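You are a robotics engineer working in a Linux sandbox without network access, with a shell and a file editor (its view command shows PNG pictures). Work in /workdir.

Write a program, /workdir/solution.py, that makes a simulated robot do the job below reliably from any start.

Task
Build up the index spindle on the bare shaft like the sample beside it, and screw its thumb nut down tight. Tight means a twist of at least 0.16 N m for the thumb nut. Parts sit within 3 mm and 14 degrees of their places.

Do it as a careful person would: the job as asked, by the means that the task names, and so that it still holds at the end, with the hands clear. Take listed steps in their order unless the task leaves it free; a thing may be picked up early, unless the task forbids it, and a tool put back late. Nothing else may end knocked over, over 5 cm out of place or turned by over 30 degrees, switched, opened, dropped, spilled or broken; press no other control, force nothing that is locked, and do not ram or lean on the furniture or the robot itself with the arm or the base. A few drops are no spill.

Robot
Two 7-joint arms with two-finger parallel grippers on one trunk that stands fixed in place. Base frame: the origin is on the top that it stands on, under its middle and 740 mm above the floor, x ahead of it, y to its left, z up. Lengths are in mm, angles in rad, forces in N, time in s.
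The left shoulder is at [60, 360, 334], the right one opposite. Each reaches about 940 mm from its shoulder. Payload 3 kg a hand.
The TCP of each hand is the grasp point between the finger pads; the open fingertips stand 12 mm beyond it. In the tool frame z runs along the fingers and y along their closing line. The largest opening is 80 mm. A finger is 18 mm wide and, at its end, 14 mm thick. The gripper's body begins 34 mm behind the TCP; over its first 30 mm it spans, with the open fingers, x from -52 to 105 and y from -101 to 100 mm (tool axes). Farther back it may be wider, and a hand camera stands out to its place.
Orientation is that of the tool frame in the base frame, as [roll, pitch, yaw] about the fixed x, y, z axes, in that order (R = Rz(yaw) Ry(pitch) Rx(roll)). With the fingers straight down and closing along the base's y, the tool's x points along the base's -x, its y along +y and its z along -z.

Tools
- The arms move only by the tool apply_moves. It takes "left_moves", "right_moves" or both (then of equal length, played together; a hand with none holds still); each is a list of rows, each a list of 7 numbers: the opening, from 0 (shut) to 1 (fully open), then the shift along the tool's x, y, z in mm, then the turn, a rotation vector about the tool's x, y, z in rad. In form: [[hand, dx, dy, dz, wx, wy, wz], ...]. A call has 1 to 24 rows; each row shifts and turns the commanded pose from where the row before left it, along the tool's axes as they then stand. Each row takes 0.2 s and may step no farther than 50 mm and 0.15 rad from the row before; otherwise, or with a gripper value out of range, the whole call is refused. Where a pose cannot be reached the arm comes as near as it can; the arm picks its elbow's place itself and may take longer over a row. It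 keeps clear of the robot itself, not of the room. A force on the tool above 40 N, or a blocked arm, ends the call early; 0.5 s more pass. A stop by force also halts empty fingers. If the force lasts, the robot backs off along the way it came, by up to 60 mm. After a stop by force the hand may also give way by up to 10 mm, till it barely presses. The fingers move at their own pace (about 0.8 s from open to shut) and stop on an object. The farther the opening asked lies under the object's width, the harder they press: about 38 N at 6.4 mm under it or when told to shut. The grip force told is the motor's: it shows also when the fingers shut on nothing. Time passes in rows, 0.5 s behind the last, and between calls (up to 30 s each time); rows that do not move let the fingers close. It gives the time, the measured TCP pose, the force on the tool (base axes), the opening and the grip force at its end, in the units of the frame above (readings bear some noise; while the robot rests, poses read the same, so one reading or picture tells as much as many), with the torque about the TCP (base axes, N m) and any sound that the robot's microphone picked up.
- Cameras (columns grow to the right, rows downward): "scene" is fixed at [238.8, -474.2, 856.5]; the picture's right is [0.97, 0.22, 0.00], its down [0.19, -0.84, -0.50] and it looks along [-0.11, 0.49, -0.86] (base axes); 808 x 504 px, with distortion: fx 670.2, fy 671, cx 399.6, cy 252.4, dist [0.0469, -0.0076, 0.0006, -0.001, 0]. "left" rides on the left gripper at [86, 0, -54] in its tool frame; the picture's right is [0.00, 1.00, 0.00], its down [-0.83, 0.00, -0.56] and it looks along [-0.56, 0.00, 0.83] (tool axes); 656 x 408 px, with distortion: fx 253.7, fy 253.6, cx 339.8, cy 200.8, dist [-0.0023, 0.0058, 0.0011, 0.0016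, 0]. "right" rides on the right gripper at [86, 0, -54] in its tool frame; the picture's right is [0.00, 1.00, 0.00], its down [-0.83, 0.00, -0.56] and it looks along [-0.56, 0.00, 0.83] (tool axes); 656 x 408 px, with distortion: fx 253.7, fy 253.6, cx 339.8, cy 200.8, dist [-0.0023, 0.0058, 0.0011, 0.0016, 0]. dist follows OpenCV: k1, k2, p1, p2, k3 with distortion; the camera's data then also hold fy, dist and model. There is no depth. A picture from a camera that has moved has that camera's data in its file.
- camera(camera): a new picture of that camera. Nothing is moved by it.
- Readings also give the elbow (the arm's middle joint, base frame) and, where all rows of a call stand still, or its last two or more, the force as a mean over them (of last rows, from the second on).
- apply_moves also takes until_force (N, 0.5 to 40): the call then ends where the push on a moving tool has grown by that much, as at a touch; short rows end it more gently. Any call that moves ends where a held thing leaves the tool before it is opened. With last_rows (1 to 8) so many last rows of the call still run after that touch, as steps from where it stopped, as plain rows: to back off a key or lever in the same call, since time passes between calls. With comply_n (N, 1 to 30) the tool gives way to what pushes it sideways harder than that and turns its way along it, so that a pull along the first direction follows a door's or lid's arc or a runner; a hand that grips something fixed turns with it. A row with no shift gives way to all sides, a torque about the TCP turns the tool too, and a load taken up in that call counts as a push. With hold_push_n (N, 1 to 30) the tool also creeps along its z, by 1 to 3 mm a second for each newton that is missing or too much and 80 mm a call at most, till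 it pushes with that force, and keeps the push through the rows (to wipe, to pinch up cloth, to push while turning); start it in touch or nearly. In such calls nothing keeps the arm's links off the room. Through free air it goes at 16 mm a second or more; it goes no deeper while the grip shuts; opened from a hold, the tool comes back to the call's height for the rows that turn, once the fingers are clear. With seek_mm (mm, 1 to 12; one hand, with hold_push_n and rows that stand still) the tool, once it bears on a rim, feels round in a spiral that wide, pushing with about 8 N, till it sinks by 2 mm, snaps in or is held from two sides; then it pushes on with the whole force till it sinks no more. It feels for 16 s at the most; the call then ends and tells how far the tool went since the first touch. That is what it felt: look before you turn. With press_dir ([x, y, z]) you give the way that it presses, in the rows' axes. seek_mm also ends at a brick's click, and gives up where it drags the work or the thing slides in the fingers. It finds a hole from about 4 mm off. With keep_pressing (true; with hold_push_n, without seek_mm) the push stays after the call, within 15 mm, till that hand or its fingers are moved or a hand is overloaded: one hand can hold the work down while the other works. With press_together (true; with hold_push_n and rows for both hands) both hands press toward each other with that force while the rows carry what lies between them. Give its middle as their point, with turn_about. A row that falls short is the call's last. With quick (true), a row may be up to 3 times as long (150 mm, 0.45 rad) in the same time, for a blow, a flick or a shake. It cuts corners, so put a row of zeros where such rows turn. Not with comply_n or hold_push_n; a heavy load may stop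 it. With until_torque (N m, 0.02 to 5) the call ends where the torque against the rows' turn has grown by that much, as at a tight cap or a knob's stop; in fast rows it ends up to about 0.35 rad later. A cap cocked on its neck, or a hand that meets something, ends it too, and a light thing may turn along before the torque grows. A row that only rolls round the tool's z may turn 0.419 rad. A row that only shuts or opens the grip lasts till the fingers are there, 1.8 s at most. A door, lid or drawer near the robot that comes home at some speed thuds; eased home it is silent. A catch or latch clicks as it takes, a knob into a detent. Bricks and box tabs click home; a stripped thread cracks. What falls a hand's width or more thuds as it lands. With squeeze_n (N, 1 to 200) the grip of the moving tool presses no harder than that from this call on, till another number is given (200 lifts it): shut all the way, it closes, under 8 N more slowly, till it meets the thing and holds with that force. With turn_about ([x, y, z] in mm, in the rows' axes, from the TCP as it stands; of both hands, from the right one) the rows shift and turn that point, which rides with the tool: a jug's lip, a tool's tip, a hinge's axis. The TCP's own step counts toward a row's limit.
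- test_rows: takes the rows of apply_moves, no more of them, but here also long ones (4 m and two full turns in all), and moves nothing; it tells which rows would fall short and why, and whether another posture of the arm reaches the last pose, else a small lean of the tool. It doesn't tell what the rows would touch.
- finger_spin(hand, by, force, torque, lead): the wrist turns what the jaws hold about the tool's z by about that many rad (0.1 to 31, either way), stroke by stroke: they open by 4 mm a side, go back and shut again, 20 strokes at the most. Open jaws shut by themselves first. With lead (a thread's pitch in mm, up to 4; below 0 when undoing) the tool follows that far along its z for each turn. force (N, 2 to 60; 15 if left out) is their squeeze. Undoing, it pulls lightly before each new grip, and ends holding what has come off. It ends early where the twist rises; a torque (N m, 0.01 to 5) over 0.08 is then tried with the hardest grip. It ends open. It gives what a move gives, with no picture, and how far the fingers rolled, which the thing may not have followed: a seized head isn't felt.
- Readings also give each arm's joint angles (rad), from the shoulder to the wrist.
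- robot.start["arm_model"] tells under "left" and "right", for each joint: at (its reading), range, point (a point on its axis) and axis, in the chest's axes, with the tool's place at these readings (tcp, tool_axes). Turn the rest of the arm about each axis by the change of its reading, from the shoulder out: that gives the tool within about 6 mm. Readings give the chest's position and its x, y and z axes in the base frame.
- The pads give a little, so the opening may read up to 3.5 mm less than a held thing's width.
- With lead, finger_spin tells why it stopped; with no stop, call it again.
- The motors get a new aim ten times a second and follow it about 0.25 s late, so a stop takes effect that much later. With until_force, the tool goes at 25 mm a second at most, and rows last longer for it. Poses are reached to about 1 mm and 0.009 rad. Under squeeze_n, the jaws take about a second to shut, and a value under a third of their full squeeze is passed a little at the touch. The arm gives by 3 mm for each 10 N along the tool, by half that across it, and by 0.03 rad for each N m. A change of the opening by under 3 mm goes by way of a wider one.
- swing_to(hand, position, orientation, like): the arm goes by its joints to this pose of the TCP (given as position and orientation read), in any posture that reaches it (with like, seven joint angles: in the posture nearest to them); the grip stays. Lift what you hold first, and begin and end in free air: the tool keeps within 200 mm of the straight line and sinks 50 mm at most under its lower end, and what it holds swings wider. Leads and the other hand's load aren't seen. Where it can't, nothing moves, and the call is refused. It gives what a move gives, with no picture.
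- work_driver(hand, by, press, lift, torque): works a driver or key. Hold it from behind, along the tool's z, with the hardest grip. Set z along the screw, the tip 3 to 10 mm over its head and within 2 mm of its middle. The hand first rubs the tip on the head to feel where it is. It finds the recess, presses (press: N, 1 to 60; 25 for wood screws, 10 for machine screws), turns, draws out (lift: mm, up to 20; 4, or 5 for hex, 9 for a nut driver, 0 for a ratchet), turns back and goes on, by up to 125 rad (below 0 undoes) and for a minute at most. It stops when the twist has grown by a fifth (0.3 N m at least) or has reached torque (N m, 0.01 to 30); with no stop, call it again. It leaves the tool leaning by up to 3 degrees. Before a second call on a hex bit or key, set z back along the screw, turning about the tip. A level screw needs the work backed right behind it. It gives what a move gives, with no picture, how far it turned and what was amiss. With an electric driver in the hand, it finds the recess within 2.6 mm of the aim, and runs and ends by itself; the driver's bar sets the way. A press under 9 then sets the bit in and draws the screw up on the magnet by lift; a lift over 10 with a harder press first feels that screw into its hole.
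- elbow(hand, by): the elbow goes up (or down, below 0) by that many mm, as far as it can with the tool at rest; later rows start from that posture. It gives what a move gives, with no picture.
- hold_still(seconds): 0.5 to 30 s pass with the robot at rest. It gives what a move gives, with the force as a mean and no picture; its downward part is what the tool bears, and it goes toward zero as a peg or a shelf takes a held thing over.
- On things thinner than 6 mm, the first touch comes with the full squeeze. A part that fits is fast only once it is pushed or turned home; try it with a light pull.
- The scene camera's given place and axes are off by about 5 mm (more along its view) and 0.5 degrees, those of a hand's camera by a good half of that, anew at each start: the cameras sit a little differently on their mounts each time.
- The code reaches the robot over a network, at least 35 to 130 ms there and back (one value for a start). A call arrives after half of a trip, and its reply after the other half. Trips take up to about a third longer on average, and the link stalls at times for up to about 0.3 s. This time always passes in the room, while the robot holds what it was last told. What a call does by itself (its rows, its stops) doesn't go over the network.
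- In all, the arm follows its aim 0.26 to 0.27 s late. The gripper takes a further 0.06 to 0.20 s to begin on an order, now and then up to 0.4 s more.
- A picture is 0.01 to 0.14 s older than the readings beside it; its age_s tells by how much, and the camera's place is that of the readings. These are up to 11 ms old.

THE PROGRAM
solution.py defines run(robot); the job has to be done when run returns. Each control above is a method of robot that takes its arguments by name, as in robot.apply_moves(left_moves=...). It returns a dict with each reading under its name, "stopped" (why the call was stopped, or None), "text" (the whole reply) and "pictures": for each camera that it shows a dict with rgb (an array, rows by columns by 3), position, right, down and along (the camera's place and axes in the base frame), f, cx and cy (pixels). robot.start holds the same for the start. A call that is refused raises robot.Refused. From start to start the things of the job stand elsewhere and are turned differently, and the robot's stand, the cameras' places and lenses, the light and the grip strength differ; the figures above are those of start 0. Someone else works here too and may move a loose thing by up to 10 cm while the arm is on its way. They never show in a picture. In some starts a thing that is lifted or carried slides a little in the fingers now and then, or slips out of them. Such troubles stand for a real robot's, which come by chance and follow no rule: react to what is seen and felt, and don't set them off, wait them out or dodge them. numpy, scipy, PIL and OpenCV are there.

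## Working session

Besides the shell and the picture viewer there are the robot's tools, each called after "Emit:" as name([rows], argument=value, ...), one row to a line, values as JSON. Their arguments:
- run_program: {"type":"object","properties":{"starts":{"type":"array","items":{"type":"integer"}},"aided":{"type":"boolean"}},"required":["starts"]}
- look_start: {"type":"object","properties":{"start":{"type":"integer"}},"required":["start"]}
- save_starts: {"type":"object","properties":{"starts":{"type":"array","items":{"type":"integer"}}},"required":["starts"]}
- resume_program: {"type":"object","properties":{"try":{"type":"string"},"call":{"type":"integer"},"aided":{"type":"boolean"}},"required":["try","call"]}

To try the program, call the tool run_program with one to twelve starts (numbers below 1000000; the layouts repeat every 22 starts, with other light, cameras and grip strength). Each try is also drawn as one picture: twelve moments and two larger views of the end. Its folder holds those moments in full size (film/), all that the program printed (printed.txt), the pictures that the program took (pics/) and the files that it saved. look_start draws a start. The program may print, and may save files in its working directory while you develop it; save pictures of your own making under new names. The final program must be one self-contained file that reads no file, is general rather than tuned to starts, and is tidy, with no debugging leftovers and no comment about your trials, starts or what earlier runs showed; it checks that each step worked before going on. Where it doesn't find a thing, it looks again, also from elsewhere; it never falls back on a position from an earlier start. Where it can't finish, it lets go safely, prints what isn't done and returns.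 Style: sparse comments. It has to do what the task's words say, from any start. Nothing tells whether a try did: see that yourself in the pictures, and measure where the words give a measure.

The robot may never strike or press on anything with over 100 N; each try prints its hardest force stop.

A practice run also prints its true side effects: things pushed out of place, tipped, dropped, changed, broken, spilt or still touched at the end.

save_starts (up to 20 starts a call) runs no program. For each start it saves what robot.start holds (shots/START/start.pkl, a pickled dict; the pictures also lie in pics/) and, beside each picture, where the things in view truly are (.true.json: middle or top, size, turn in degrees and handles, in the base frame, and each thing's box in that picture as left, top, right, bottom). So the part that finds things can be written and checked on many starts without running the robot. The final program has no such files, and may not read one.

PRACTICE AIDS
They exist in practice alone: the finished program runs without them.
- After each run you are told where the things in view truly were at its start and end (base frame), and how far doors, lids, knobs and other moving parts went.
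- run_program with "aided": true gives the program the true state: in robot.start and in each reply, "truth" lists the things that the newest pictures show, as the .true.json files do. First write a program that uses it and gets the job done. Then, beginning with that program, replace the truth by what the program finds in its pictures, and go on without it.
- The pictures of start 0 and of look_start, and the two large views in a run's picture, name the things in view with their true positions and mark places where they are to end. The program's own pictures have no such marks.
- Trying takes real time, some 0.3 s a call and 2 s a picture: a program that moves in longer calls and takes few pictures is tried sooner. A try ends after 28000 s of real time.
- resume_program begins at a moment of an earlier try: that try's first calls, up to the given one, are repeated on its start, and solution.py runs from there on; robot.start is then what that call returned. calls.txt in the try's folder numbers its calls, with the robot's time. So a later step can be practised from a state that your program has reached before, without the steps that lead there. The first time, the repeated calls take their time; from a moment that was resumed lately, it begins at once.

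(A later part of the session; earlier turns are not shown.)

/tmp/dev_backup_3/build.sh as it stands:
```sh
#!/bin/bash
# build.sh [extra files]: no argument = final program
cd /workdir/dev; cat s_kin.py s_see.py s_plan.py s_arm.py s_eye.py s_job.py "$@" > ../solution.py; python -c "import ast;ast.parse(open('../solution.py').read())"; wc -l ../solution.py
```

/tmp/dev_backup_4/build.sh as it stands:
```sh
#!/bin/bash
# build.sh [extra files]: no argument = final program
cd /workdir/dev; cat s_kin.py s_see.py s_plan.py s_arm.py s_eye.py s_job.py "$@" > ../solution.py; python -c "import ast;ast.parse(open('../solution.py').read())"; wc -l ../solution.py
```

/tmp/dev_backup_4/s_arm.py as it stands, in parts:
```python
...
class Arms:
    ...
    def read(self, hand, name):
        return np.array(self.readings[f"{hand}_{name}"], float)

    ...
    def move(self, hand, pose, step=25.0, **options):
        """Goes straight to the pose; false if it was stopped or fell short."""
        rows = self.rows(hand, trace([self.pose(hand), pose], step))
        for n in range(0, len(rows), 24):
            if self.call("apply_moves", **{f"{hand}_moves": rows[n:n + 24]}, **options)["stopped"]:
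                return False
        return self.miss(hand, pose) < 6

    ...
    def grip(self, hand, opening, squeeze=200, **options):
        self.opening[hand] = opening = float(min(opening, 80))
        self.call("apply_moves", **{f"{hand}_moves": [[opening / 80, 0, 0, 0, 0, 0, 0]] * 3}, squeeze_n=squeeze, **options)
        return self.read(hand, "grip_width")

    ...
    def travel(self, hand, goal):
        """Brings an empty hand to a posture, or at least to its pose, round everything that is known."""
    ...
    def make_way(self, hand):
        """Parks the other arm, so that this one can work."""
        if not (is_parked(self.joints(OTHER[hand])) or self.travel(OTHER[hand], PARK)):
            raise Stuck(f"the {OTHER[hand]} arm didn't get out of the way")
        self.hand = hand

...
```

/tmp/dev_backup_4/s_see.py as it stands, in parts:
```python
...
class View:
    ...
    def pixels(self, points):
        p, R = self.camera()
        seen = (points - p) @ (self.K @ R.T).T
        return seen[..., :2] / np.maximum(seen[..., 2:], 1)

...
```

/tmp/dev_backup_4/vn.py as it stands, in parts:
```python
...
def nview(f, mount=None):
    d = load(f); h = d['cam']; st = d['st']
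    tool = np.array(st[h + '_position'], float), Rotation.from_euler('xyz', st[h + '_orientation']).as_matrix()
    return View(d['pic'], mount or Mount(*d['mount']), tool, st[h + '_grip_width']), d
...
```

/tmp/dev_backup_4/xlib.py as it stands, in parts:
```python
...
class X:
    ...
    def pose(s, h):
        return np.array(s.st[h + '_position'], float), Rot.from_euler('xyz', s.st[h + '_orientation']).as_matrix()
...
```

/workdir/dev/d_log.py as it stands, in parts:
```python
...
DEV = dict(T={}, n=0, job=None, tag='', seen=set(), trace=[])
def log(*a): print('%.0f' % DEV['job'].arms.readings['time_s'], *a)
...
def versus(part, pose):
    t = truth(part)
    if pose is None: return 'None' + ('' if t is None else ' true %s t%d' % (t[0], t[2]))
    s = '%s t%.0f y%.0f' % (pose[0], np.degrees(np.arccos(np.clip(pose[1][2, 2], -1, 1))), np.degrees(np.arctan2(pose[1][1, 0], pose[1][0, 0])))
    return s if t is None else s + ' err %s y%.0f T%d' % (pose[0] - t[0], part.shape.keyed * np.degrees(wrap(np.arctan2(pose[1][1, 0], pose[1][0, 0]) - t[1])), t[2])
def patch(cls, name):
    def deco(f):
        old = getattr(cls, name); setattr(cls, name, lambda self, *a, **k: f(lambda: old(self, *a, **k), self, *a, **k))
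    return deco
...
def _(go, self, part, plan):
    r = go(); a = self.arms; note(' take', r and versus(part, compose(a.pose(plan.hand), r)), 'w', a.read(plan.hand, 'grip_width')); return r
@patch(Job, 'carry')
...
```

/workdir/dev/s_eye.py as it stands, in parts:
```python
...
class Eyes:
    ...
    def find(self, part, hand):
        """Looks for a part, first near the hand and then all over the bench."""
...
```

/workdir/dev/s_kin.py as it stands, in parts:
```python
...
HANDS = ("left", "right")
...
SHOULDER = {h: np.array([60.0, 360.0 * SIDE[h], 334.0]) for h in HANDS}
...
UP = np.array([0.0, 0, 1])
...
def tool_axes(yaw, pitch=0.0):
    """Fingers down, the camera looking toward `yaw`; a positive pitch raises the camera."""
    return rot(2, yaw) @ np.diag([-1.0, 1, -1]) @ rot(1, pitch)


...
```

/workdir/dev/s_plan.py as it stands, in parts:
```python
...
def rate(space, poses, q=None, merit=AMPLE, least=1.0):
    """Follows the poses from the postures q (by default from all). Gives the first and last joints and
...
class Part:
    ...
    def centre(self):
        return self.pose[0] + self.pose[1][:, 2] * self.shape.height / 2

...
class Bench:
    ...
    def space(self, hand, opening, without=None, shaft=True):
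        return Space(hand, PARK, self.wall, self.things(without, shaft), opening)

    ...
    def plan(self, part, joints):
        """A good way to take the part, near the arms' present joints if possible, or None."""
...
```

Emit:
run_program(starts=[95,96,97,98,99,100,101,102,103,104,105,106], aided=true)

```text
start 95: the program ran to its end; ended at 655 s after 363 calls; force stops 0; side effects: none; picture: runs/039_start95/film.png
truly, at the start (base frame, mm): toothed pulley middle [241.0, -227.0, 10.0], turned 47.0 degrees; slotted disc middle [298.0, 21.0, 7.0], turned -7.0 degrees; shaft spacer middle [227.0, 143.0, 7.0], turned -38.0 degrees; sensor flag middle [62.0, 161.0, 7.0], turned -84.0 degrees; thumb nut middle [136.0, 115.0, 7.0], turned -175.0 degrees; spindle base middle [155.0, 0.0, 56.0], turned -90.0 degrees
truly, at the end (base frame, mm): toothed pulley middle [155.0, 0.0, 46.0], turned -91.0 degrees; slotted disc middle [154.0, 0.0, 63.0], turned -88.0 degrees; shaft spacer middle [155.0, 0.0, 77.0], turned -39.0 degrees; sensor flag middle [162.0, 0.0, 90.0], turned -89.0 degrees; thumb nut middle [155.0, 0.0, 105.0], turned -170.0 degrees; spindle base middle [155.0, 0.0, 56.0], turned -90.0 degrees
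53 survey [155.  -0.] 179.9 [255.  259.9] 446.0 pdsft missing []
143  moved pulley [ 240.6 -227.3    0. ] [ 198. -302.    0.] t0 y-58 err [0. 0. 0.] y1 T0
620  spin right True 16 strokes 0.03
645  twists True [0.1, 0.09, 0.15, 0.15, 0.2, 0.21, 0.24, 0.31] grip 36.9
650 TIGHT [154.6   0.   97.3] t0 y180 err [-0.4  0.  -0.7] y0 T0
The spindle is built and its thumb nut is tight.

start 96: the program ran to its end; ended at 649 s after 360 calls; force stops 0; side effects: none; picture: runs/039_start96/film.png
truly, at the start (base frame, mm): toothed pulley middle [94.0, -120.0, 10.0], turned -66.0 degrees; slotted disc middle [73.0, -214.0, 7.0], turned -99.0 degrees; shaft spacer middle [124.0, 149.0, 7.0], turned -12.0 degrees; sensor flag middle [278.0, 17.0, 7.0], turned -117.0 degrees; thumb nut middle [190.0, -197.0, 7.0], turned -41.0 degrees; spindle base middle [155.0, 0.0, 56.0], turned -90.0 degrees
truly, at the end (base frame, mm): toothed pulley middle [155.0, 0.0, 46.0], turned -90.0 degrees; slotted disc middle [155.0, 0.0, 63.0], turned -90.0 degrees; shaft spacer middle [155.0, 0.0, 77.0], turned -94.0 degrees; sensor flag middle [163.0, 0.0, 90.0], turned -90.0 degrees; thumb nut middle [155.0, 0.0, 105.0], turned -32.0 degrees; spindle base middle [155.0, 0.0, 56.0], turned -91.0 degrees
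51 survey [154.7  -0.1] 180.0 [254.9 260. ] 448.0 pdsft missing []
619  spin left True 16 strokes -0.18
639  twists True [0.17, 0.23, 0.26] grip 44.4
644 TIGHT [154.2  -0.1  97.6] t0 y-179 err [-0.8 -0.1 -0.4] y-0 T0
The spindle is built and its thumb nut is tight.

start 97: the program ran to its end; ended at 584 s after 350 calls; force stops 0; side effects: none; picture: runs/039_start97/film.png
truly, at the start (base frame, mm): toothed pulley middle [128.0, 197.0, 10.0], turned -130.0 degrees; slotted disc middle [104.0, -209.0, 7.0], turned -14.0 degrees; shaft spacer middle [245.0, 150.0, 7.0], turned 57.0 degrees; sensor flag middle [266.0, 39.0, 7.0], turned -89.0 degrees; thumb nut middle [302.0, -20.0, 7.0], turned -113.0 degrees; spindle base middle [155.0, 0.0, 56.0], turned -90.0 degrees
truly, at the end (base frame, mm): toothed pulley middle [155.0, 0.0, 46.0], turned -94.0 degrees; slotted disc middle [155.0, 0.0, 63.0], turned -88.0 degrees; shaft spacer middle [155.0, 0.0, 77.0], turned 57.0 degrees; sensor flag middle [162.0, 0.0, 90.0], turned -91.0 degrees; thumb nut middle [155.0, 0.0, 105.0], turned -25.0 degrees; spindle base middle [155.0, 0.0, 56.0], turned -90.0 degrees
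51 survey [154.8  -0. ] 179.9 [254.8 259.9] 448.0 pdsft missing []
549  spin right True 16 strokes -0.03
575  twists True [-0.04, -0.08, 0.07, 0.12, 0.13, 0.22, 0.18, 0.2, 0.24, 0.25] grip 35.8
580 TIGHT [154.9   0.1  97.4] t0 y-178 err [-0.1  0.1 -0.6] y-0 T0
The spindle is built and its thumb nut is tight.

start 98: the program ran to its end; ended at 918 s after 502 calls; force stops 0; side effects: none; picture: runs/039_start98/film.png
truly, at the start (base frame, mm): toothed pulley middle [179.0, -30.0, 10.0], turned -64.0 degrees; slotted disc middle [41.0, -167.0, 7.0], turned 56.0 degrees; shaft spacer middle [341.0, 83.0, 7.0], turned 62.0 degrees; sensor flag middle [74.0, 210.0, 7.0], turned -2.0 degrees; thumb nut middle [297.0, 23.0, 7.0], turned -9.0 degrees; spindle base middle [155.0, 100.0, 56.0], turned -90.0 degrees
truly, at the end (base frame, mm): toothed pulley middle [155.0, 100.0, 46.0], turned -94.0 degrees; slotted disc middle [155.0, 100.0, 63.0], turned -90.0 degrees; shaft spacer middle [155.0, 100.0, 77.0], turned 164.0 degrees; sensor flag middle [163.0, 100.0, 90.0], turned -90.0 degrees; thumb nut middle [155.0, 100.0, 105.0], turned 134.0 degrees; spindle base middle [155.0, 100.0, 56.0], turned -90.0 degrees
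48 survey [154.7  99.9] 179.9 [255.1 359.6] 446.0 pdsft missing []
202  SLIPPED at [ 260.6 -128.2   48.5] 0.0
209  FIND disc 1 views [ 227.3 -134.6   -0. ] t0 y-1 err [-0.7 -0.6 -0. ] y1 T0
378  SLIPPED at [232.8  92.6  45. ] 0.0
385  FIND spacer 1 views [296.5  87.2   0. ] t0 y119 err [0.5 0.2 0. ] y0 T0
506  SLIPPED at [208.1  22.4  49.1] 0.0
513  FIND flag 1 views [229.8 -11.4  -0. ] t0 y-149 err [-0.4 -0.3 -0. ] y0 T0
577  SLIPPED at [249.   48.9  44.4] 0.0
584  FIND thumb nut 1 views [281.   43.6  13.5] t85 y-169 err [ 2.  -6.4 -0.5] y-0 T90
640  SLIPPED at [278.4  64.9  67.1] 0.0
647  FIND thumb nut 1 views [285.   32.8   0. ] t0 y-116 err [ 0.  -0.2  0. ] y-0 T0
873  spin right True 16 strokes -0.01
908  twists True [0.04, 0.04, -0.01, 0.08, 0.13, 0.14, 0.18, 0.17, 0.17, 0.18, 0.16, 0.11, 0.08, 0.01, -0.04, 0.13, 0.2, 0.22, 0.23, 0.25] grip 29.7
914 TIGHT [155.   99.9  97.4] t0 y-179 err [ 0.  -0.1 -0.6] y0 T0
The spindle is built and its thumb nut is tight.

start 99: the program ran to its end; ended at 637 s after 354 calls; force stops 0; side effects: none; picture: runs/039_start99/film.png
truly, at the start (base frame, mm): toothed pulley middle [199.0, -199.0, 10.0], turned -154.0 degrees; slotted disc middle [312.0, 61.0, 7.0], turned -99.0 degrees; shaft spacer middle [295.0, -28.0, 7.0], turned -82.0 degrees; sensor flag middle [151.0, 215.0, 7.0], turned 14.0 degrees; thumb nut middle [253.0, -221.0, 7.0], turned -179.0 degrees; spindle base middle [155.0, 0.0, 56.0], turned -90.0 degrees
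truly, at the end (base frame, mm): toothed pulley middle [154.0, 0.0, 46.0], turned -91.0 degrees; slotted disc middle [154.0, 0.0, 63.0], turned -91.0 degrees; shaft spacer middle [154.0, 0.0, 77.0], turned -1.0 degrees; sensor flag middle [162.0, 0.0, 90.0], turned -89.0 degrees; thumb nut middle [155.0, 0.0, 105.0], turned -171.0 degrees; spindle base middle [155.0, 0.0, 56.0], turned -90.0 degrees
53 survey [154.8  -0.1] 180.0 [255.  259.9] 446.0 pdsft missing []
169  thread pulley True tries 2
196  moved disc [312.2  61.8  -0. ] [259.3 102.5   0. ] t0 y169 err [ 0.3 -0.5  0. ] y-0 T0
603  spin left True 16 strokes -0.02
628  twists True [-0.1, 0.1, 0.11, 0.14, 0.2, 0.23, 0.23, 0.28] grip 31.9
633 TIGHT [154.6  -0.2  97.7] t0 y-180 err [-0.4 -0.2 -0.3] y0 T0
The spindle is built and its thumb nut is tight.

start 100: the program ran to its end; ended at 601 s after 348 calls; force stops 0; side effects: none; picture: runs/039_start100/film.png
truly, at the start (base frame, mm): toothed pulley middle [257.0, -207.0, 10.0], turned 112.0 degrees; slotted disc middle [85.0, -165.0, 7.0], turned 96.0 degrees; shaft spacer middle [285.0, 70.0, 7.0], turned -6.0 degrees; sensor flag middle [109.0, 126.0, 7.0], turned -162.0 degrees; thumb nut middle [250.0, 17.0, 7.0], turned -42.0 degrees; spindle base middle [155.0, 0.0, 56.0], turned -90.0 degrees
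truly, at the end (base frame, mm): toothed pulley middle [155.0, 0.0, 46.0], turned -90.0 degrees; slotted disc middle [155.0, 0.0, 63.0], turned -90.0 degrees; shaft spacer middle [154.0, 0.0, 77.0], turned -86.0 degrees; sensor flag middle [163.0, -1.0, 90.0], turned -92.0 degrees; thumb nut middle [155.0, 0.0, 105.0], turned -34.0 degrees; spindle base middle [155.0, 0.0, 56.0], turned -90.0 degrees
51 survey [154.8   0. ] 180.0 [254.7 259.8] 446.0 pdsft missing []
145  SLIPPED at [ 248.2 -208.3   50.6] 6.7
154  FIND pulley 1 views [ 251.3 -205.5   -0. ] t0 y23 err [-0.7  0.5 -0. ] y0 T0
571  spin right True 16 strokes -0.03
591  twists True [0.21, 0.21, 0.28] grip 41.5
596 TIGHT [155.   -0.1  97.4] t0 y-180 err [ 0.  -0.1 -0.6] y-0 T0
The spindle is built and its thumb nut is tight.

start 101: the program ran to its end; ended at 639 s after 345 calls; force stops 0; side effects: none; picture: runs/039_start101/film.png
truly, at the start (base frame, mm): toothed pulley middle [58.0, -102.0, 10.0], turned -99.0 degrees; slotted disc middle [201.0, -258.0, 7.0], turned 110.0 degrees; shaft spacer middle [177.0, -93.0, 7.0], turned -52.0 degrees; sensor flag middle [180.0, 139.0, 7.0], turned 11.0 degrees; thumb nut middle [275.0, 60.0, 7.0], turned 14.0 degrees; spindle base middle [155.0, 0.0, 56.0], turned -90.0 degrees
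truly, at the end (base frame, mm): toothed pulley middle [155.0, 0.0, 46.0], turned -87.0 degrees; slotted disc middle [155.0, 0.0, 63.0], turned -91.0 degrees; shaft spacer middle [155.0, 0.0, 77.0], turned -51.0 degrees; sensor flag middle [162.0, 0.0, 90.0], turned -89.0 degrees; thumb nut middle [155.0, 0.0, 105.0], turned 25.0 degrees; spindle base middle [155.0, 0.0, 56.0], turned -90.0 degrees
57 survey [154.9  -0.1] 180.1 [254.7 259.9] 446.0 pdsft missing []
215  SLIPPED at [294.9 -38.   48.4] 0.0
224  FIND disc 1 views [ 265.3 -116.6   -0. ] t0 y41 err [ 0.3 -0.6 -0. ] y0 T0
604  spin right True 16 strokes -0.09
629  twists True [0.13, 0.17, 0.24, 0.21, 0.22, 0.22] grip 27.6
634 TIGHT [154.6  -0.   97.2] t0 y180 err [-0.4 -0.  -0.8] y-0 T0
The spindle is built and its thumb nut is tight.

start 102: the program ran to its end; ended at 815 s after 419 calls; force stops 0; side effects: none; picture: runs/039_start102/film.png
truly, at the start (base frame, mm): toothed pulley middle [36.0, 140.0, 10.0], turned 62.0 degrees; slotted disc middle [283.0, -147.0, 7.0], turned 66.0 degrees; shaft spacer middle [55.0, 204.0, 7.0], turned 51.0 degrees; sensor flag middle [228.0, 176.0, 7.0], turned -144.0 degrees; thumb nut middle [193.0, -103.0, 7.0], turned -13.0 degrees; spindle base middle [155.0, 50.0, 56.0], turned -90.0 degrees
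truly, at the end (base frame, mm): toothed pulley middle [154.0, 50.0, 46.0], turned -92.0 degrees; slotted disc middle [154.0, 50.0, 63.0], turned -90.0 degrees; shaft spacer middle [154.0, 50.0, 77.0], turned 48.0 degrees; sensor flag middle [162.0, 50.0, 90.0], turned -91.0 degrees; thumb nut middle [154.0, 50.0, 105.0], turned 11.0 degrees; spindle base middle [154.0, 50.0, 56.0], turned -90.0 degrees
56 survey [154.9  49.9] 179.9 [255.3 309.9] 446.0 pdsft missing []
453  thread flag True tries 2
493  RULED OUT thumb nut take 1543 None
539  moved thumb nut [ 192.8 -102.5    0. ] [ 262.9 -114.7    0. ] t0 y-14 err [-1.1 -0.7  0. ] y0 T0
778  spin right True 16 strokes -0.09
804  twists True [0.09, 0.13, 0.11, 0.15, 0.19, 0.18, 0.23, 0.27] grip 44.1
810 TIGHT [154.6  50.4  97.5] t0 y-179 err [ 0.6  0.4 -0.5] y-0 T0
The spindle is built and its thumb nut is tight.

start 103: the program ran to its end; ended at 643 s after 352 calls; force stops 0; side effects: none; picture: runs/039_start103/film.png
truly, at the start (base frame, mm): toothed pulley middle [248.0, -106.0, 10.0], turned 121.0 degrees; slotted disc middle [202.0, -258.0, 7.0], turned 169.0 degrees; shaft spacer middle [-2.0, 205.0, 7.0], turned -86.0 degrees; sensor flag middle [159.0, 198.0, 7.0], turned 129.0 degrees; thumb nut middle [283.0, 14.0, 7.0], turned -164.0 degrees; spindle base middle [155.0, 100.0, 56.0], turned -90.0 degrees
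truly, at the end (base frame, mm): toothed pulley middle [155.0, 100.0, 46.0], turned -90.0 degrees; slotted disc middle [155.0, 100.0, 63.0], turned -90.0 degrees; shaft spacer middle [155.0, 100.0, 77.0], turned -86.0 degrees; sensor flag middle [163.0, 100.0, 90.0], turned -91.0 degrees; thumb nut middle [155.0, 100.0, 105.0], turned -156.0 degrees; spindle base middle [155.0, 100.0, 56.0], turned -90.0 degrees
50 survey [154.7 100. ] 180.0 [254.8 359.9] 446.0 pdsft missing []
193  moved disc [ 201.7 -257.8   -0. ] [ 280.3 -246.7    0. ] t0 y70 err [ 0.3 -0.7  0. ] y-0 T0
614  spin right True 16 strokes -0.04
633  twists True [0.18, 0.2, 0.22, 0.28] grip 38.9
638 TIGHT [155.2  99.8  97.3] t0 y180 err [ 0.2 -0.2 -0.7] y0 T0
The spindle is built and its thumb nut is tight.

start 104: the program ran to its end; ended at 662 s after 378 calls; force stops 0; side effects: none; picture: runs/039_start104/film.png
truly, at the start (base frame, mm): toothed pulley middle [180.0, -204.0, 10.0], turned 160.0 degrees; slotted disc middle [342.0, -143.0, 7.0], turned -21.0 degrees; shaft spacer middle [231.0, 89.0, 7.0], turned -28.0 degrees; sensor flag middle [211.0, 170.0, 7.0], turned -45.0 degrees; thumb nut middle [96.0, -143.0, 7.0], turned -30.0 degrees; spindle base middle [155.0, 0.0, 56.0], turned -90.0 degrees
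truly, at the end (base frame, mm): toothed pulley middle [153.0, 0.0, 46.0], turned -99.0 degrees; slotted disc middle [154.0, 0.0, 63.0], turned -90.0 degrees; shaft spacer middle [154.0, 0.0, 77.0], turned -30.0 degrees; sensor flag middle [162.0, 0.0, 90.0], turned -90.0 degrees; thumb nut middle [154.0, 0.0, 105.0], turned -24.0 degrees; spindle base middle [154.0, 0.0, 56.0], turned -92.0 degrees
54 survey [154.9  -0. ] 180.0 [254.9 260.1] 446.0 pdsft missing []
135  moved pulley [ 180.5 -204.4    0. ] [ 166.9 -118.6    0. ] t0 y83 err [-0.1  0.4  0. ] y4 T0
627  spin left True 16 strokes 0.01
653  twists True [-0.05, 0.05, 0.11, 0.19, 0.2, 0.18, 0.2, 0.22, 0.27] grip 26.2
658 TIGHT [153.7   0.3  97.5] t0 y179 err [-0.3  0.3 -0.5] y-0 T0
The spindle is built and its thumb nut is tight.

start 105: the program ran to its end; ended at 691 s after 371 calls; force stops 0; side effects: none; picture: runs/039_start105/film.png
truly, at the start (base frame, mm): toothed pulley middle [57.0, -124.0, 10.0], turned 163.0 degrees; slotted disc middle [251.0, -34.0, 7.0], turned 67.0 degrees; shaft spacer middle [87.0, 197.0, 7.0], turned -98.0 degrees; sensor flag middle [175.0, 208.0, 7.0], turned 35.0 degrees; thumb nut middle [228.0, -213.0, 7.0], turned -40.0 degrees; spindle base middle [155.0, 100.0, 56.0], turned -90.0 degrees
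truly, at the end (base frame, mm): toothed pulley middle [155.0, 100.0, 46.0], turned -91.0 degrees; slotted disc middle [155.0, 100.0, 63.0], turned -90.0 degrees; shaft spacer middle [155.0, 100.0, 77.0], turned -98.0 degrees; sensor flag middle [162.0, 100.0, 90.0], turned -89.0 degrees; thumb nut middle [155.0, 100.0, 105.0], turned -113.0 degrees; spindle base middle [155.0, 100.0, 56.0], turned -90.0 degrees
50 survey [154.8  99.9] 179.9 [254.9 359.2] 446.0 pdsft missing []
654  spin right True 16 strokes 0.01
681  twists True [0.02, 0.04, 0.06, 0.05, 0.12, 0.11, 0.15, 0.2, 0.18, 0.21, 0.25, 0.22] grip 30.4
686 TIGHT [154.5 100.1  97.2] t0 y180 err [-0.5  0.1 -0.8] y0 T0
The spindle is built and its thumb nut is tight.

start 106: the program ran to its end; ended at 737 s after 385 calls; force stops 0; side effects: none; picture: runs/039_start106/film.png
truly, at the start (base frame, mm): toothed pulley middle [230.0, -305.0, 10.0], turned -72.0 degrees; slotted disc middle [282.0, -215.0, 7.0], turned 95.0 degrees; shaft spacer middle [116.0, 142.0, 7.0], turned 8.0 degrees; sensor flag middle [31.0, 191.0, 7.0], turned 138.0 degrees; thumb nut middle [-2.0, -85.0, 7.0], turned 82.0 degrees; spindle base middle [155.0, 0.0, 56.0], turned -90.0 degrees
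truly, at the end (base frame, mm): toothed pulley middle [155.0, 0.0, 46.0], turned -90.0 degrees; slotted disc middle [155.0, 0.0, 63.0], turned -90.0 degrees; shaft spacer middle [155.0, 0.0, 77.0], turned -72.0 degrees; sensor flag middle [163.0, 0.0, 90.0], turned -90.0 degrees; thumb nut middle [155.0, 0.0, 105.0], turned 51.0 degrees; spindle base middle [155.0, 0.0, 56.0], turned -90.0 degrees
52 survey [154.8  -0. ] 180.0 [254.9 259.9] 446.0 pdsft missing []
402  thread flag True tries 2
706  spin left True 16 strokes 0.03
727  twists True [0.21, 0.2, 0.22, 0.27] grip 43.3
732 TIGHT [154.7  -0.3  97.3] t0 y179 err [-0.3 -0.3 -0.7] y-0 T0
The spindle is built and its thumb nut is tight.
```

```bash
cd /workdir/dev
cat t_rake2.py | head -60; cat e13.py; cat e16.py
```

```text
from vn import *
np.set_printoptions(suppress=True, precision=1, linewidth=200)
for f in sorted(glob.glob('../runs/036_start69/p*flag_find.pkl'))[-1:] + ['../runs/036_start81/p020_disc_find.pkl']:
    v, d = nview(f); b = nbench(d); p = next(q for q in b.parts if q.name.endswith(d['part'])); e = Eyes(None, b); print(e.notice(p, [v], True), p.pose[0], p.pose[1][2, 2])
    J = {h: np.array(d['st'][h + '_joint angles']) for h in HANDS}
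    for _ in range(3):
        t = time.time(); plan = b.plan(p, J); print(plan and (plan.hand, plan.merit, type(plan.grasp), plan.goal, plan.grasp.pitch, plan.grasp.bite(p), -plan.grasp.offset @ plan.grasp.axes), time.time() - t)


# dev: tip every part before fitting it
import dataclasses
def sabotage(job, part, flip):
    global righting
    b = job.bench; keep = righting
    def wrong(part, held):
        fake = dataclasses.replace(part, pose=(part.pose[0], part.pose[1] @ rot(0, np.pi)), reversible=False)
        return keep(fake, (held[0], held[1] @ rot(0, np.pi)))
    righting = wrong
    b.plan = lambda part, joints: b.choose(part, joints, b.tipped_grasps(part, STAGE, Grasp.aligned), 6) or b.choose(part, joints, b.tipped_grasps(part, ASIDE, Grasp.aligned), 6)
    try:
        for _ in range(4):
            if part.pose is None: job.eyes.find(part, job.arms.hand)
            if part.pose[1][2, 2] < (-0.5 if flip else 0.9): break
            p = job.approach(part); held = p and job.take(part, p)
            if held:
                try: job.deliver(part, p, held)
                except Slipped: job.let_go(p.hand, p.grasp.opening); part.pose = None
    except Stuck as e: log('sabotage stuck', e)
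    finally:
        righting = keep; del b.plan; part.failed, part.doubted, part.set_downs = (), False, 0
    log('SABOTAGED', part.name, 'flip' if flip else 'side', versus(part, part.pose))
@patch(Job, 'fit')
def _(go, self, part):
    DEV['tag'] = part.name.split()[-1]
    if not part.reversible and not DEV.setdefault('sab', {}).get(part.name): DEV['sab'][part.name] = 1; sabotage(self, part, not part.reversible)
    go()
@patch(Bench, 'plan')
def _(go, self, part, joints):
    p = go()
    if p and not part.upright: log(' plan', part.name, p.hand, 'g%d m%.0f w%.0f' % (p.goal, p.merit, p.grasp.width), 'pitch %.2f -> %.2f margin %.2f' % (p.grasp.pitch, *righting(part, p.grasp.held(part))), 'z', p.down[0])
    return p


def build(self):
    arms, b = self.arms, self.bench
    self.eyes.survey()
    for part in b.parts[:3]: self.fit(part)
    q = np.array([0.98, 0.59, 0.68, 2.17, 2.27, 0.14, 0.18]); R = tool_axes(-0.9485, 0.743)
    arms.make_way('right'); arms.grip('right', 23)
    up = np.array([4., 184, 145]), R
    for p_ in trace([(np.array([5.5, 184.3, 69.7]), R), up]): q = follow('right', q, *p_)
    log('travel', arms.travel('right', q)); arms.move('right', (np.array([4., 184, 69]), R)); log(arms.joints('right').round(2).tolist())
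    a, e = (np.array([4., 184, 49]), R), (np.array([281., 80, 49]), tool_axes(-1.6485, 0.743))
    arms.move('right', a)
    for n, pose in enumerate(trace([a, e], 10)[1:]):
        ok = arms.move('right', pose, 10, until_force=5)
        log(ok, arms.pose('right')[0], arms.joints('right').round(2).tolist(), arms.read('right', 'ft_force'), arms.read('right', 'torque').round(2).tolist())
        if not ok or n in (14, 18, 23, 25): arms.robot.camera(camera='scene')
    log('back', arms.move('right', a, 20))
    log('fast', arms.move('right', e, 20), arms.pose('right')[0], arms.readings['stopped']); arms.robot.camera(camera='scene')
Job.build = build
```

```bash
cd /workdir/dev; cat > e17.py <<'E'


# dev: push a part toward the nearer arm's base before fitting it
def tuck(job, part):
    b, arms = job.bench, job.arms
    base = SHOULDER['left' if part.centre[1] > 0 else 'right'][:2]
    c = part.pose[0][:2]; u = base - c; r = np.linalg.norm(u); u = u / r
    if r > 175: return
    rad = max(s[0] for s in part.shape.solids if s[3] > 3)
    for r_goal in (104, 108, 112, 116, 120):
        options = []
        for hand, pitch, da in product(HANDS, (0.4, 0.55, 0.7, 0.9, 1.1), (0, .2, -.2)):
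            R = tool_axes(np.arctan2(-u[1], -u[0]) + da, pitch)
            z = 3 - 12 * R[2, 2] + 9 * abs(R[2, 0]); lead = part.shape.solids[0][0] + 12 * np.sin(pitch) + 9 * np.cos(pitch)
            a, e = np.array([*(c - u * (lead + 8)), z]), np.array([*(base - u * (r_goal + lead)), z])
            poses = [(a + 110 * UP, R), (a, R), (e, R), (a, R)]
            q, _, merit = rate(b.space(hand, 6, part), poses)
            options += [(merit[k] - 10 * abs(da), hand, q[k], poses) for k in np.flatnonzero(merit > 1)]
        for m, hand, q, poses in sorted(options, key=lambda o: -o[0])[:1]:
            arms.make_way(hand); arms.grip(hand, 6)
            if arms.travel(hand, q):
                log('tuck', part.name, hand, r_goal, [arms.move(hand, p, s, until_force=8) for p, s in zip(poses[1:] + poses[:1], (5, 3, 5, 5))])
                arms.grip(hand, 80); part.pose = None; job.eyes.find(part, hand)
                log('TUCKED', part.name, 'r %.0f' % np.linalg.norm(part.pose[0][:2] - base), versus(part, part.pose)); return
    log('no tuck', part.name)
@patch(Job, 'fit')
def _(go, self, part):
    DEV['tag'] = part.name.split()[-1]
    if part.pose and not DEV.setdefault('sab', {}).get(part.name): DEV['sab'][part.name] = 1; tuck(self, part)
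    go()
@patch(Bench, 'plan')
def _(go, self, part, joints):
    p = go()
    if p and min(np.linalg.norm(part.centre[:2] - s[:2]) for s in SHOULDER.values()) < 130:
        log(' plan', part.name, part.pose[0], p.hand, type(p.grasp).__name__, 'g%d m%.0f p%.2f' % (p.goal, p.merit, p.grasp.pitch))
    return p
@patch(Job, 'take')
def _(go, self, part, plan):
    r = go()
    if isinstance(plan.grasp, Rake): log(' raked', bool(r), self.arms.read(plan.hand, 'grip_width'), self.arms.read(plan.hand, 'ft_force'))
    return r
E
./build.sh d_log.py e17.py
```

```text
1908 ../solution.py
```

Emit:
run_program(starts=[21,5,6,8,14,0], aided=true)

```text
start 21: the program ran to its end; ended at 659 s after 392 calls; force stops 0; side effects: none; picture: runs/040_start21/film.png
truly, at the start (base frame, mm): toothed pulley middle [292.0, 65.0, 10.0], turned 138.0 degrees; slotted disc middle [191.0, -25.0, 7.0], turned 131.0 degrees; shaft spacer middle [56.0, 228.0, 7.0], turned 83.0 degrees; sensor flag middle [295.0, 198.0, 7.0], turned 112.0 degrees; thumb nut middle [114.0, -182.0, 7.0], turned -63.0 degrees; spindle base middle [155.0, 100.0, 56.0], turned -90.0 degrees
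truly, at the end (base frame, mm): toothed pulley middle [155.0, 100.0, 46.0], turned -91.0 degrees; slotted disc middle [155.0, 100.0, 63.0], turned -91.0 degrees; shaft spacer middle [155.0, 100.0, 77.0], turned 119.0 degrees; sensor flag middle [163.0, 100.0, 90.0], turned -91.0 degrees; thumb nut middle [155.0, 100.0, 105.0], turned -130.0 degrees; spindle base middle [155.0, 100.0, 56.0], turned -90.0 degrees
46 survey [154.8  99.8] 180.0 [254.7 359.9] 446.0 pdsft missing []
141  slid [-0.1  0.   2.7] [155.4  98.6 127. ] t1 y-178 err [ 0.4  0.6 -0. ] y-1 T1
156 no tuck spacer
269  SLIPPED at [260.8 173.3  47.7] 0.1
276  FIND flag 1 views [287.4 195.1  -0. ] t0 y36 err [-0.   0.4 -0. ] y0 T0
394  SLIPPED at [199.7 -92.1  48. ] 0.0
400  FIND thumb nut 1 views [ 145.4 -157.6    0. ] t0 y157 err [ 0.4 -0.6  0. ] y-0 T0
618  spin right True 16 strokes -0.05
650  twists True [0.2, 0.25, 0.2, 0.2, 0.13, 0.09, 0.2, 0.16, 0.16, 0.06, 0.06, 0.05, -0.01, 0.05, 0.21, 0.22, 0.27] grip 22.6
655 TIGHT [155.1  99.9  97.6] t0 y180 err [ 0.1 -0.1 -0.4] y0 T0
The spindle is built and its thumb nut is tight.

start 5: the program ran to its end; ended at 679 s after 361 calls; force stops 0; side effects: none; picture: runs/040_start5/film.png
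truly, at the start (base frame, mm): toothed pulley middle [310.0, -59.0, 10.0], turned 65.0 degrees; slotted disc middle [112.0, -129.0, 7.0], turned -115.0 degrees; shaft spacer middle [162.0, 255.0, 7.0], turned 71.0 degrees; sensor flag middle [-2.0, 180.0, 7.0], turned 135.0 degrees; thumb nut middle [30.0, -165.0, 7.0], turned -174.0 degrees; spindle base middle [155.0, 0.0, 56.0], turned -90.0 degrees
truly, at the end (base frame, mm): toothed pulley middle [155.0, 0.0, 46.0], turned -92.0 degrees; slotted disc middle [155.0, 0.0, 63.0], turned -90.0 degrees; shaft spacer middle [155.0, 0.0, 77.0], turned -12.0 degrees; sensor flag middle [163.0, 0.0, 90.0], turned -90.0 degrees; thumb nut middle [155.0, 0.0, 105.0], turned -168.0 degrees; spindle base middle [155.0, 0.0, 56.0], turned -90.0 degrees
50 survey [154.8  -0.1] 180.0 [254.9 259.9] 448.0 pdsft missing []
212 no tuck spacer
304  thread spacer True tries 2
645  spin left True 16 strokes 0.1
669  twists True [0.13, 0.19, 0.17, 0.2, 0.18, 0.22, 0.27] grip 34.9
674 TIGHT [154.9  -0.1  97.2] t0 y179 err [-0.1 -0.1 -0.8] y0 T0
The spindle is built and its thumb nut is tight.

start 6: the program ran to its end; ended at 723 s after 393 calls; force stops 0; side effects: none; picture: runs/040_start6/film.png
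truly, at the start (base frame, mm): toothed pulley middle [128.0, -78.0, 10.0], turned 15.0 degrees; slotted disc middle [261.0, 2.0, 7.0], turned -18.0 degrees; shaft spacer middle [15.0, 212.0, 7.0], turned -134.0 degrees; sensor flag middle [78.0, 214.0, 7.0], turned -102.0 degrees; thumb nut middle [54.0, -192.0, 7.0], turned 73.0 degrees; spindle base middle [155.0, 100.0, 56.0], turned -90.0 degrees
truly, at the end (base frame, mm): toothed pulley middle [155.0, 100.0, 46.0], turned -93.0 degrees; slotted disc middle [156.0, 100.0, 63.0], turned -89.0 degrees; shaft spacer middle [156.0, 100.0, 77.0], turned -174.0 degrees; sensor flag middle [163.0, 101.0, 90.0], turned -89.0 degrees; thumb nut middle [155.0, 100.0, 105.0], turned 161.0 degrees; spindle base middle [155.0, 100.0, 56.0], turned -90.0 degrees
49 survey [154.7 100. ] 180.0 [254.7 359.7] 446.0 pdsft missing []
166 no tuck spacer
271 no tuck flag
361 no tuck thumb nut
692  spin right True 16 strokes 0.03
713  twists True [0.15, 0.11, 0.16, 0.2, 0.19, 0.18, 0.26] grip 36.9
718 TIGHT [155.  100.2  97.1] t0 y179 err [-0.   0.2 -0.9] y0 T0
The spindle is built and its thumb nut is tight.

start 8: the program ran to its end; ended at 636 s after 364 calls; force stops 0; side effects: none; picture: runs/040_start8/film.png
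truly, at the start (base frame, mm): toothed pulley middle [94.0, -120.0, 10.0], turned -66.0 degrees; slotted disc middle [73.0, -214.0, 7.0], turned -99.0 degrees; shaft spacer middle [124.0, 149.0, 7.0], turned -12.0 degrees; sensor flag middle [278.0, 17.0, 7.0], turned -117.0 degrees; thumb nut middle [190.0, -197.0, 7.0], turned -41.0 degrees; spindle base middle [155.0, 0.0, 56.0], turned -90.0 degrees
truly, at the end (base frame, mm): toothed pulley middle [155.0, 0.0, 46.0], turned -92.0 degrees; slotted disc middle [155.0, 0.0, 63.0], turned -90.0 degrees; shaft spacer middle [155.0, 0.0, 77.0], turned -93.0 degrees; sensor flag middle [163.0, 0.0, 90.0], turned -90.0 degrees; thumb nut middle [155.0, 0.0, 105.0], turned -34.0 degrees; spindle base middle [155.0, 0.0, 56.0], turned -90.0 degrees
50 survey [155.   -0.1] 180.0 [254.9 259.8] 446.0 pdsft missing []
164 no tuck disc
604  spin left True 16 strokes -0.02
627  twists True [0.17, 0.18, 0.18, 0.23, 0.23, 0.23] grip 33.9
632 TIGHT [155.1   0.1  96.9] t0 y-179 err [ 0.1  0.1 -1.1] y-0 T0
The spindle is built and its thumb nut is tight.

start 14: the program ran to its end; ended at 821 s after 458 calls; force stops 0; side effects: none; picture: runs/040_start14/film.png
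truly, at the start (base frame, mm): toothed pulley middle [36.0, 140.0, 10.0], turned 62.0 degrees; slotted disc middle [283.0, -147.0, 7.0], turned 66.0 degrees; shaft spacer middle [55.0, 204.0, 7.0], turned 51.0 degrees; sensor flag middle [228.0, 176.0, 7.0], turned -144.0 degrees; thumb nut middle [193.0, -103.0, 7.0], turned -13.0 degrees; spindle base middle [155.0, 50.0, 56.0], turned -90.0 degrees
truly, at the end (base frame, mm): toothed pulley middle [155.0, 50.0, 46.0], turned -91.0 degrees; slotted disc middle [155.0, 50.0, 63.0], turned -89.0 degrees; shaft spacer middle [155.0, 50.0, 77.0], turned 52.0 degrees; sensor flag middle [162.0, 50.0, 90.0], turned -90.0 degrees; thumb nut middle [155.0, 50.0, 105.0], turned -66.0 degrees; spindle base middle [155.0, 50.0, 56.0], turned -89.0 degrees
57 survey [154.7  49.9] 180.1 [254.5 310. ] 446.0 pdsft missing []
265  SLIPPED at [219.2 -43.3 145.1] 0.2
271  FIND disc 1 views [222.6 -37.8  -0. ] t0 y-85 err [ 0.6  0.2 -0. ] y1 T0
300  SLIPPED at [236.3 -45.8 142.5] 0.2
306  FIND disc 1 views [233.5 -42.8  -0. ] t0 y-78 err [ 0.5  0.2 -0. ] y1 T0
358 no tuck spacer
478  thread spacer True tries 2
553  SLIPPED at [192.9 -94.3  46.5] 3.5
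560  FIND thumb nut 1 views [185.9 -88.6   0. ] t0 y128 err [-0.1  0.4  0. ] y-0 T0
587  SLIPPED at [185.7 -74.6  65.3] 3.6
594  FIND thumb nut 1 views [184.8 -79.5   0. ] t0 y10 err [-0.2  0.5  0. ] y0 T0
631  slid [-0.6  0.   2.5] [155.4  48.3 123.7] t1 y16 err [ 0.4  0.3 -0.3] y-0 T0
638  start nut True tries 1 seeks 1
790  spin right True 16 strokes 0.02
811  twists True [0.2, 0.19, 0.24, 0.28] grip 37.7
816 TIGHT [154.4  49.6  97.6] t0 y-180 err [-0.6 -0.4 -0.4] y-0 T0
The spindle is built and its thumb nut is tight.

start 0: the program ran to its end; ended at 804 s after 408 calls; force stops 0; side effects: none; picture: runs/040_start0/film.png
truly, at the start (base frame, mm): toothed pulley middle [57.0, -216.0, 10.0], turned -58.0 degrees; slotted disc middle [145.0, -199.0, 7.0], turned -67.0 degrees; shaft spacer middle [285.0, 166.0, 7.0], turned 31.0 degrees; sensor flag middle [96.0, 197.0, 7.0], turned 161.0 degrees; thumb nut middle [199.0, 137.0, 7.0], turned 13.0 degrees; spindle base middle [155.0, 0.0, 56.0], turned -90.0 degrees
truly, at the end (base frame, mm): toothed pulley middle [155.0, 0.0, 46.0], turned -92.0 degrees; slotted disc middle [155.0, 0.0, 63.0], turned -92.0 degrees; shaft spacer middle [155.0, 0.0, 77.0], turned 110.0 degrees; sensor flag middle [163.0, 0.0, 90.0], turned -92.0 degrees; thumb nut middle [155.0, 0.0, 105.0], turned 24.0 degrees; spindle base middle [155.0, 0.0, 56.0], turned -91.0 degrees
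50 survey [154.9  -0.1] 179.9 [255.1 259.7] 446.0 pdsft missing []
96 tuck pulley right 120 [np.True_, np.True_, np.True_, np.True_]
100  FIND pulley 1 views [ 140.9 -429.    19.1] t89 y121 err [  87.9 -190.    19.1] y-93 T0
100 TUCKED pulley r 106 [ 140.9 -429.    19.1] t89 y121 err [  87.9 -190.    19.1] y-93 T0
100  RAKE [ 140.9 -429.    19.1] t89 y121 err [  87.9 -190.    19.1] y-93 T0 right 1.3
100  plan pulley [ 140.9 -429.    19.1] right Rake g0 m1 p0.82
167  RULED OUT pulley approach 1513 None
236  FIND pulley 2 views [  51.6 -241.9    0. ] t0 y-150 err [-1.4 -2.9  0. ] y-4 T0
236  plan pulley [  51.6 -241.9    0. ] right Grasp g1 m8 p0.98
532 no tuck flag
775  spin right True 16 strokes -0.02
794  twists True [0.18, 0.23, 0.24] grip 37.8
799 TIGHT [155.   -0.4  97.1] t0 y179 err [ 0.  -0.4 -0.9] y-0 T0
The spindle is built and its thumb nut is tight.
```

```bash
cd /workdir/runs/040_start0; grep -n -A22 "pulley_find\|look 1[0-3] " trace.txt | cut -c1-200 | head -70; ls | head -30; cat ../../dev/vn.py
```

```text
17:100.5 look 10 find right [  63.2 -162.3  191.1]
18-100.5    rec pulley 0.82 [ 140.9 -429.    19.1] t89 y121 err [  87.9 -190.    19.1] y-93 T0
19-100.5    rec pulley 0.00 [ -61.8 -307.     7.4] t23 y-60 err [-114.8  -68.     7.4] y86 T0
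20-100.5   notice pulley True [ 140.9 -429.    19.1] t89 y121 err [  87.9 -190.    19.1] y-93 T0
21-100.5 plan pulley [ 140.9 -429.    19.1] t89 y121 err [  87.9 -190.    19.1] y-93 T0 right m1 p0.82 Rake aside 40s
22:166.8 look 11 approach right [ 206.8 -427.6   54.7]
23-166.8    rec pulley -0.00 [  -5.  -277.2    9.8] t31 y-169 err [-58.  -38.2   9.8] y-23 T0
24-166.8    rec pulley 0.00 [  30.5 -424.2   18.4] t74 y13 err [ -22.5 -185.2   18.4] y159 T0
25-166.8    rec pulley 0.00 [  86.6 -442.    16.9] t62 y-143 err [  33.6 -203.    16.9] y3 T0
26-166.8    rec pulley 0.00 [  58.8 -290.4   19. ] t82 y-88 err [  5.8 -51.4  19. ] y58 T0
27-166.8   notice pulley False [ 140.9 -429.    19.1] t89 y121 err [  87.9 -190.    19.1] y-93 T0
28:204.5 look 12 find right [192.2  21.4 136.9]
29-204.5   notice pulley False None true [  53. -239.    0.] t0
30-204.5   on shaft pulley False None true [  53. -239.    0.] t0 
31:236.2 look 13 find left [ 196.7 -269.5  171.9]
32-236.2    rec pulley 0.89 [  51.6 -241.9    0. ] t0 y-150 err [-1.4 -2.9  0. ] y-4 T0
33-236.2    rec pulley 0.00 [  25.9 -296.5   19.1] t86 y-162 err [-27.1 -57.5  19.1] y-16 T0
34-236.2    rec pulley 0.00 [ 130.4 -354.4   19.1] t86 y-2 err [  77.4 -115.4   19.1] y144 T0
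35-236.2    rec pulley 0.00 [  62.7 -290.1   19.1] t88 y6 err [  9.7 -51.1  19.1] y152 T0
36-236.2   notice pulley True [  51.6 -241.9    0. ] t0 y-150 err [-1.4 -2.9  0. ] y-4 T0
37-236.2 plan pulley [  51.6 -241.9    0. ] t0 y-150 err [-1.4 -2.9  0. ] y-4 T0 right m8 p0.98 Grasp stage 16s
38-289.9 look 14 approach right [  62.8 -215.8   69.1]
39-289.9    rec pulley 1.29 [  53.2 -239.3    0. ] t0 y-146 err [ 0.2 -0.3  0. ] y0 T0
40-289.9    rec pulley 0.00 [ -51.8 -284.6   18. ] t70 y174 err [-104.8  -45.6   18. ] y-40 T0
41-289.9    rec pulley 0.73 [ 152.3 -502.5   19.2] t88 y-70 err [  99.3 -263.5   19.2] y76 T0
42-289.9    rec pulley 0.00 [ 113.6 -314.8   19. ] t82 y-66 err [ 60.6 -75.8  19. ] y80 T0
43-289.9   notice pulley True [  53.2 -239.3    0. ] t0 y-146 err [ 0.2 -0.3  0. ] y0 T0
44-289.9  way [[65.0, -213.0, 68.0], [65.0, -213.0, 149.0], [280.0, 0.0, 149.0]]
45-299.9  take [  53.2 -239.6    0.4] t0 y-146 err [ 0.2 -0.6  0.4] y0 T0 w 36.0
46-311.4    carry True {'until_force': 10} [280.7   0.7  38.7] short [ 0.3  0.7 -0.6] F [ 0.5  0.6 -0.5] [0.0, -0.01, 0.0]
47-314.0    carry True {'until_force': 4} [280.8   0.7  27.2] short [0.4 0.7 1.4] F [0.4 0.8 1.8] [-0.04, -0.03, -0.01]
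48-317.8 look 15 set_down right [270.9  35.2  61.4]
49-317.8    rec pulley 1.29 [283.7  -6.8   0. ] t0 y-105 err [0.7 0.2 0. ] y1 T0
50-317.8   notice pulley True [283.7  -6.8   0. ] t0 y-106 err [0.7 0.2 0. ] y0 T0
51-317.8  set down pulley [283.7  -6.8   0. ] t0 y-106 err [0.7 0.2 0. ] y0 T0
52-317.8 plan pulley [283.7  -6.8   0. ] t0 y-106 err [0.7 0.2 0. ] y0 T0 left m19 p0.00 Grasp direct 6s
53-361.6 look 16 calibrate left [154.9  -0.6 150. ]
calls.txt
film
film.png
p000__survey.pkl
p001__survey.pkl
p002__survey.pkl
p003__survey.pkl
p004__survey.pkl
p005__calibrate.pkl
p006__calibrate.pkl
p007__calibrate.pkl
p008__calibrate.pkl
p009__survey.pkl
p010_pulley_find.pkl
p011_pulley_approach.pkl
p012_pulley_find.pkl
p013_pulley_find.pkl
p014_pulley_approach.pkl
p015_pulley_set_down.pkl
p016_pulley_calibrate.pkl
p017_pulley_calibrate.pkl
p018_pulley_calibrate.pkl
p019_pulley_calibrate.pkl
p020_pulley_approach.pkl
p021_pulley_take.pkl
p022_pulley_deliver.pkl
p023_pulley_inspect.pkl
p024_disc_approach.pkl
p025_disc_take.pkl
p026_disc_deliver.pkl
# helpers for the new pickles (runs >= 019)
import sys, time
from vlib import *
for f_ in ('s_kin', 's_see', 's_plan', 's_arm', 's_eye'): exec(open(f_ + '.py').read())
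def nview(f, mount=None):
    d = load(f); h = d['cam']; st = d['st']
    tool = np.array(st[h + '_position'], float), Rotation.from_euler('xyz', st[h + '_orientation']).as_matrix()
    return View(d['pic'], mount or Mount(*d['mount']), tool, st[h + '_grip_width']), d
def overlay(v, shape, pose, size=300, half=None, text=''):
    at, R = pose; px, _, vis = (x[0] for x in shape.outline(v, at[None], R[None])); vis = vis > 0; c = (px.max(0) + px.min(0)) / 2; h = half or .7 * np.ptp(px, axis=0).max(); k = size / 2 / h
    im = crop(np.clip(v.rgb * (.6 + .4 * v.free[..., None]) * 1.3, 0, 255).astype(np.uint8), c, h, k)[:size, :size].copy()
    for p in px[vis]: cv2.circle(im, tuple(np.round((p - c + h) * k * 16).astype(int).tolist()), 14, (255, 0, 255), -1, cv2.LINE_AA, 4)
    cv2.putText(im, text, (3, 14), 0, .45, (255, 255, 0), 1)
    return im
PARTS = {p.name.split()[-1]: p for p in stack(spindle_parts())}
def nbench(d):
    b = Bench(d['wall']); b.spindle, b.sample = d['spindle'], d['sample']
    for p in b.parts: p.pose, p.fitted = d['parts'][p.name]
    return b
```

```bash
cd /workdir/dev; cat > t_x.py <<'E'
from vn import *
ims = []
for f, spot in (('../runs/040_start0/p010_pulley_find.pkl', (140.9, -429, 19)), ('../runs/040_start0/p014_pulley_approach.pkl', (152.3, -502.5, 19))):
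    v, d = nview(f); im = np.clip(v.rgb * 1.2, 0, 255).astype(np.uint8).copy()
    c = v.pixels(np.array(spot, float)); cv2.circle(im, tuple(c.round().astype(int).tolist()), 22, (255, 0, 255), 1); print(c)
    ims.append(cv2.resize(im, None, fx=1.5, fy=1.5, interpolation=cv2.INTER_CUBIC))
cv2.imwrite('/tmp/x.png', np.vstack(ims)[..., ::-1])
E
python t_x.py
```

```text
[131.86  18.78]
[125.89  35.91]
```

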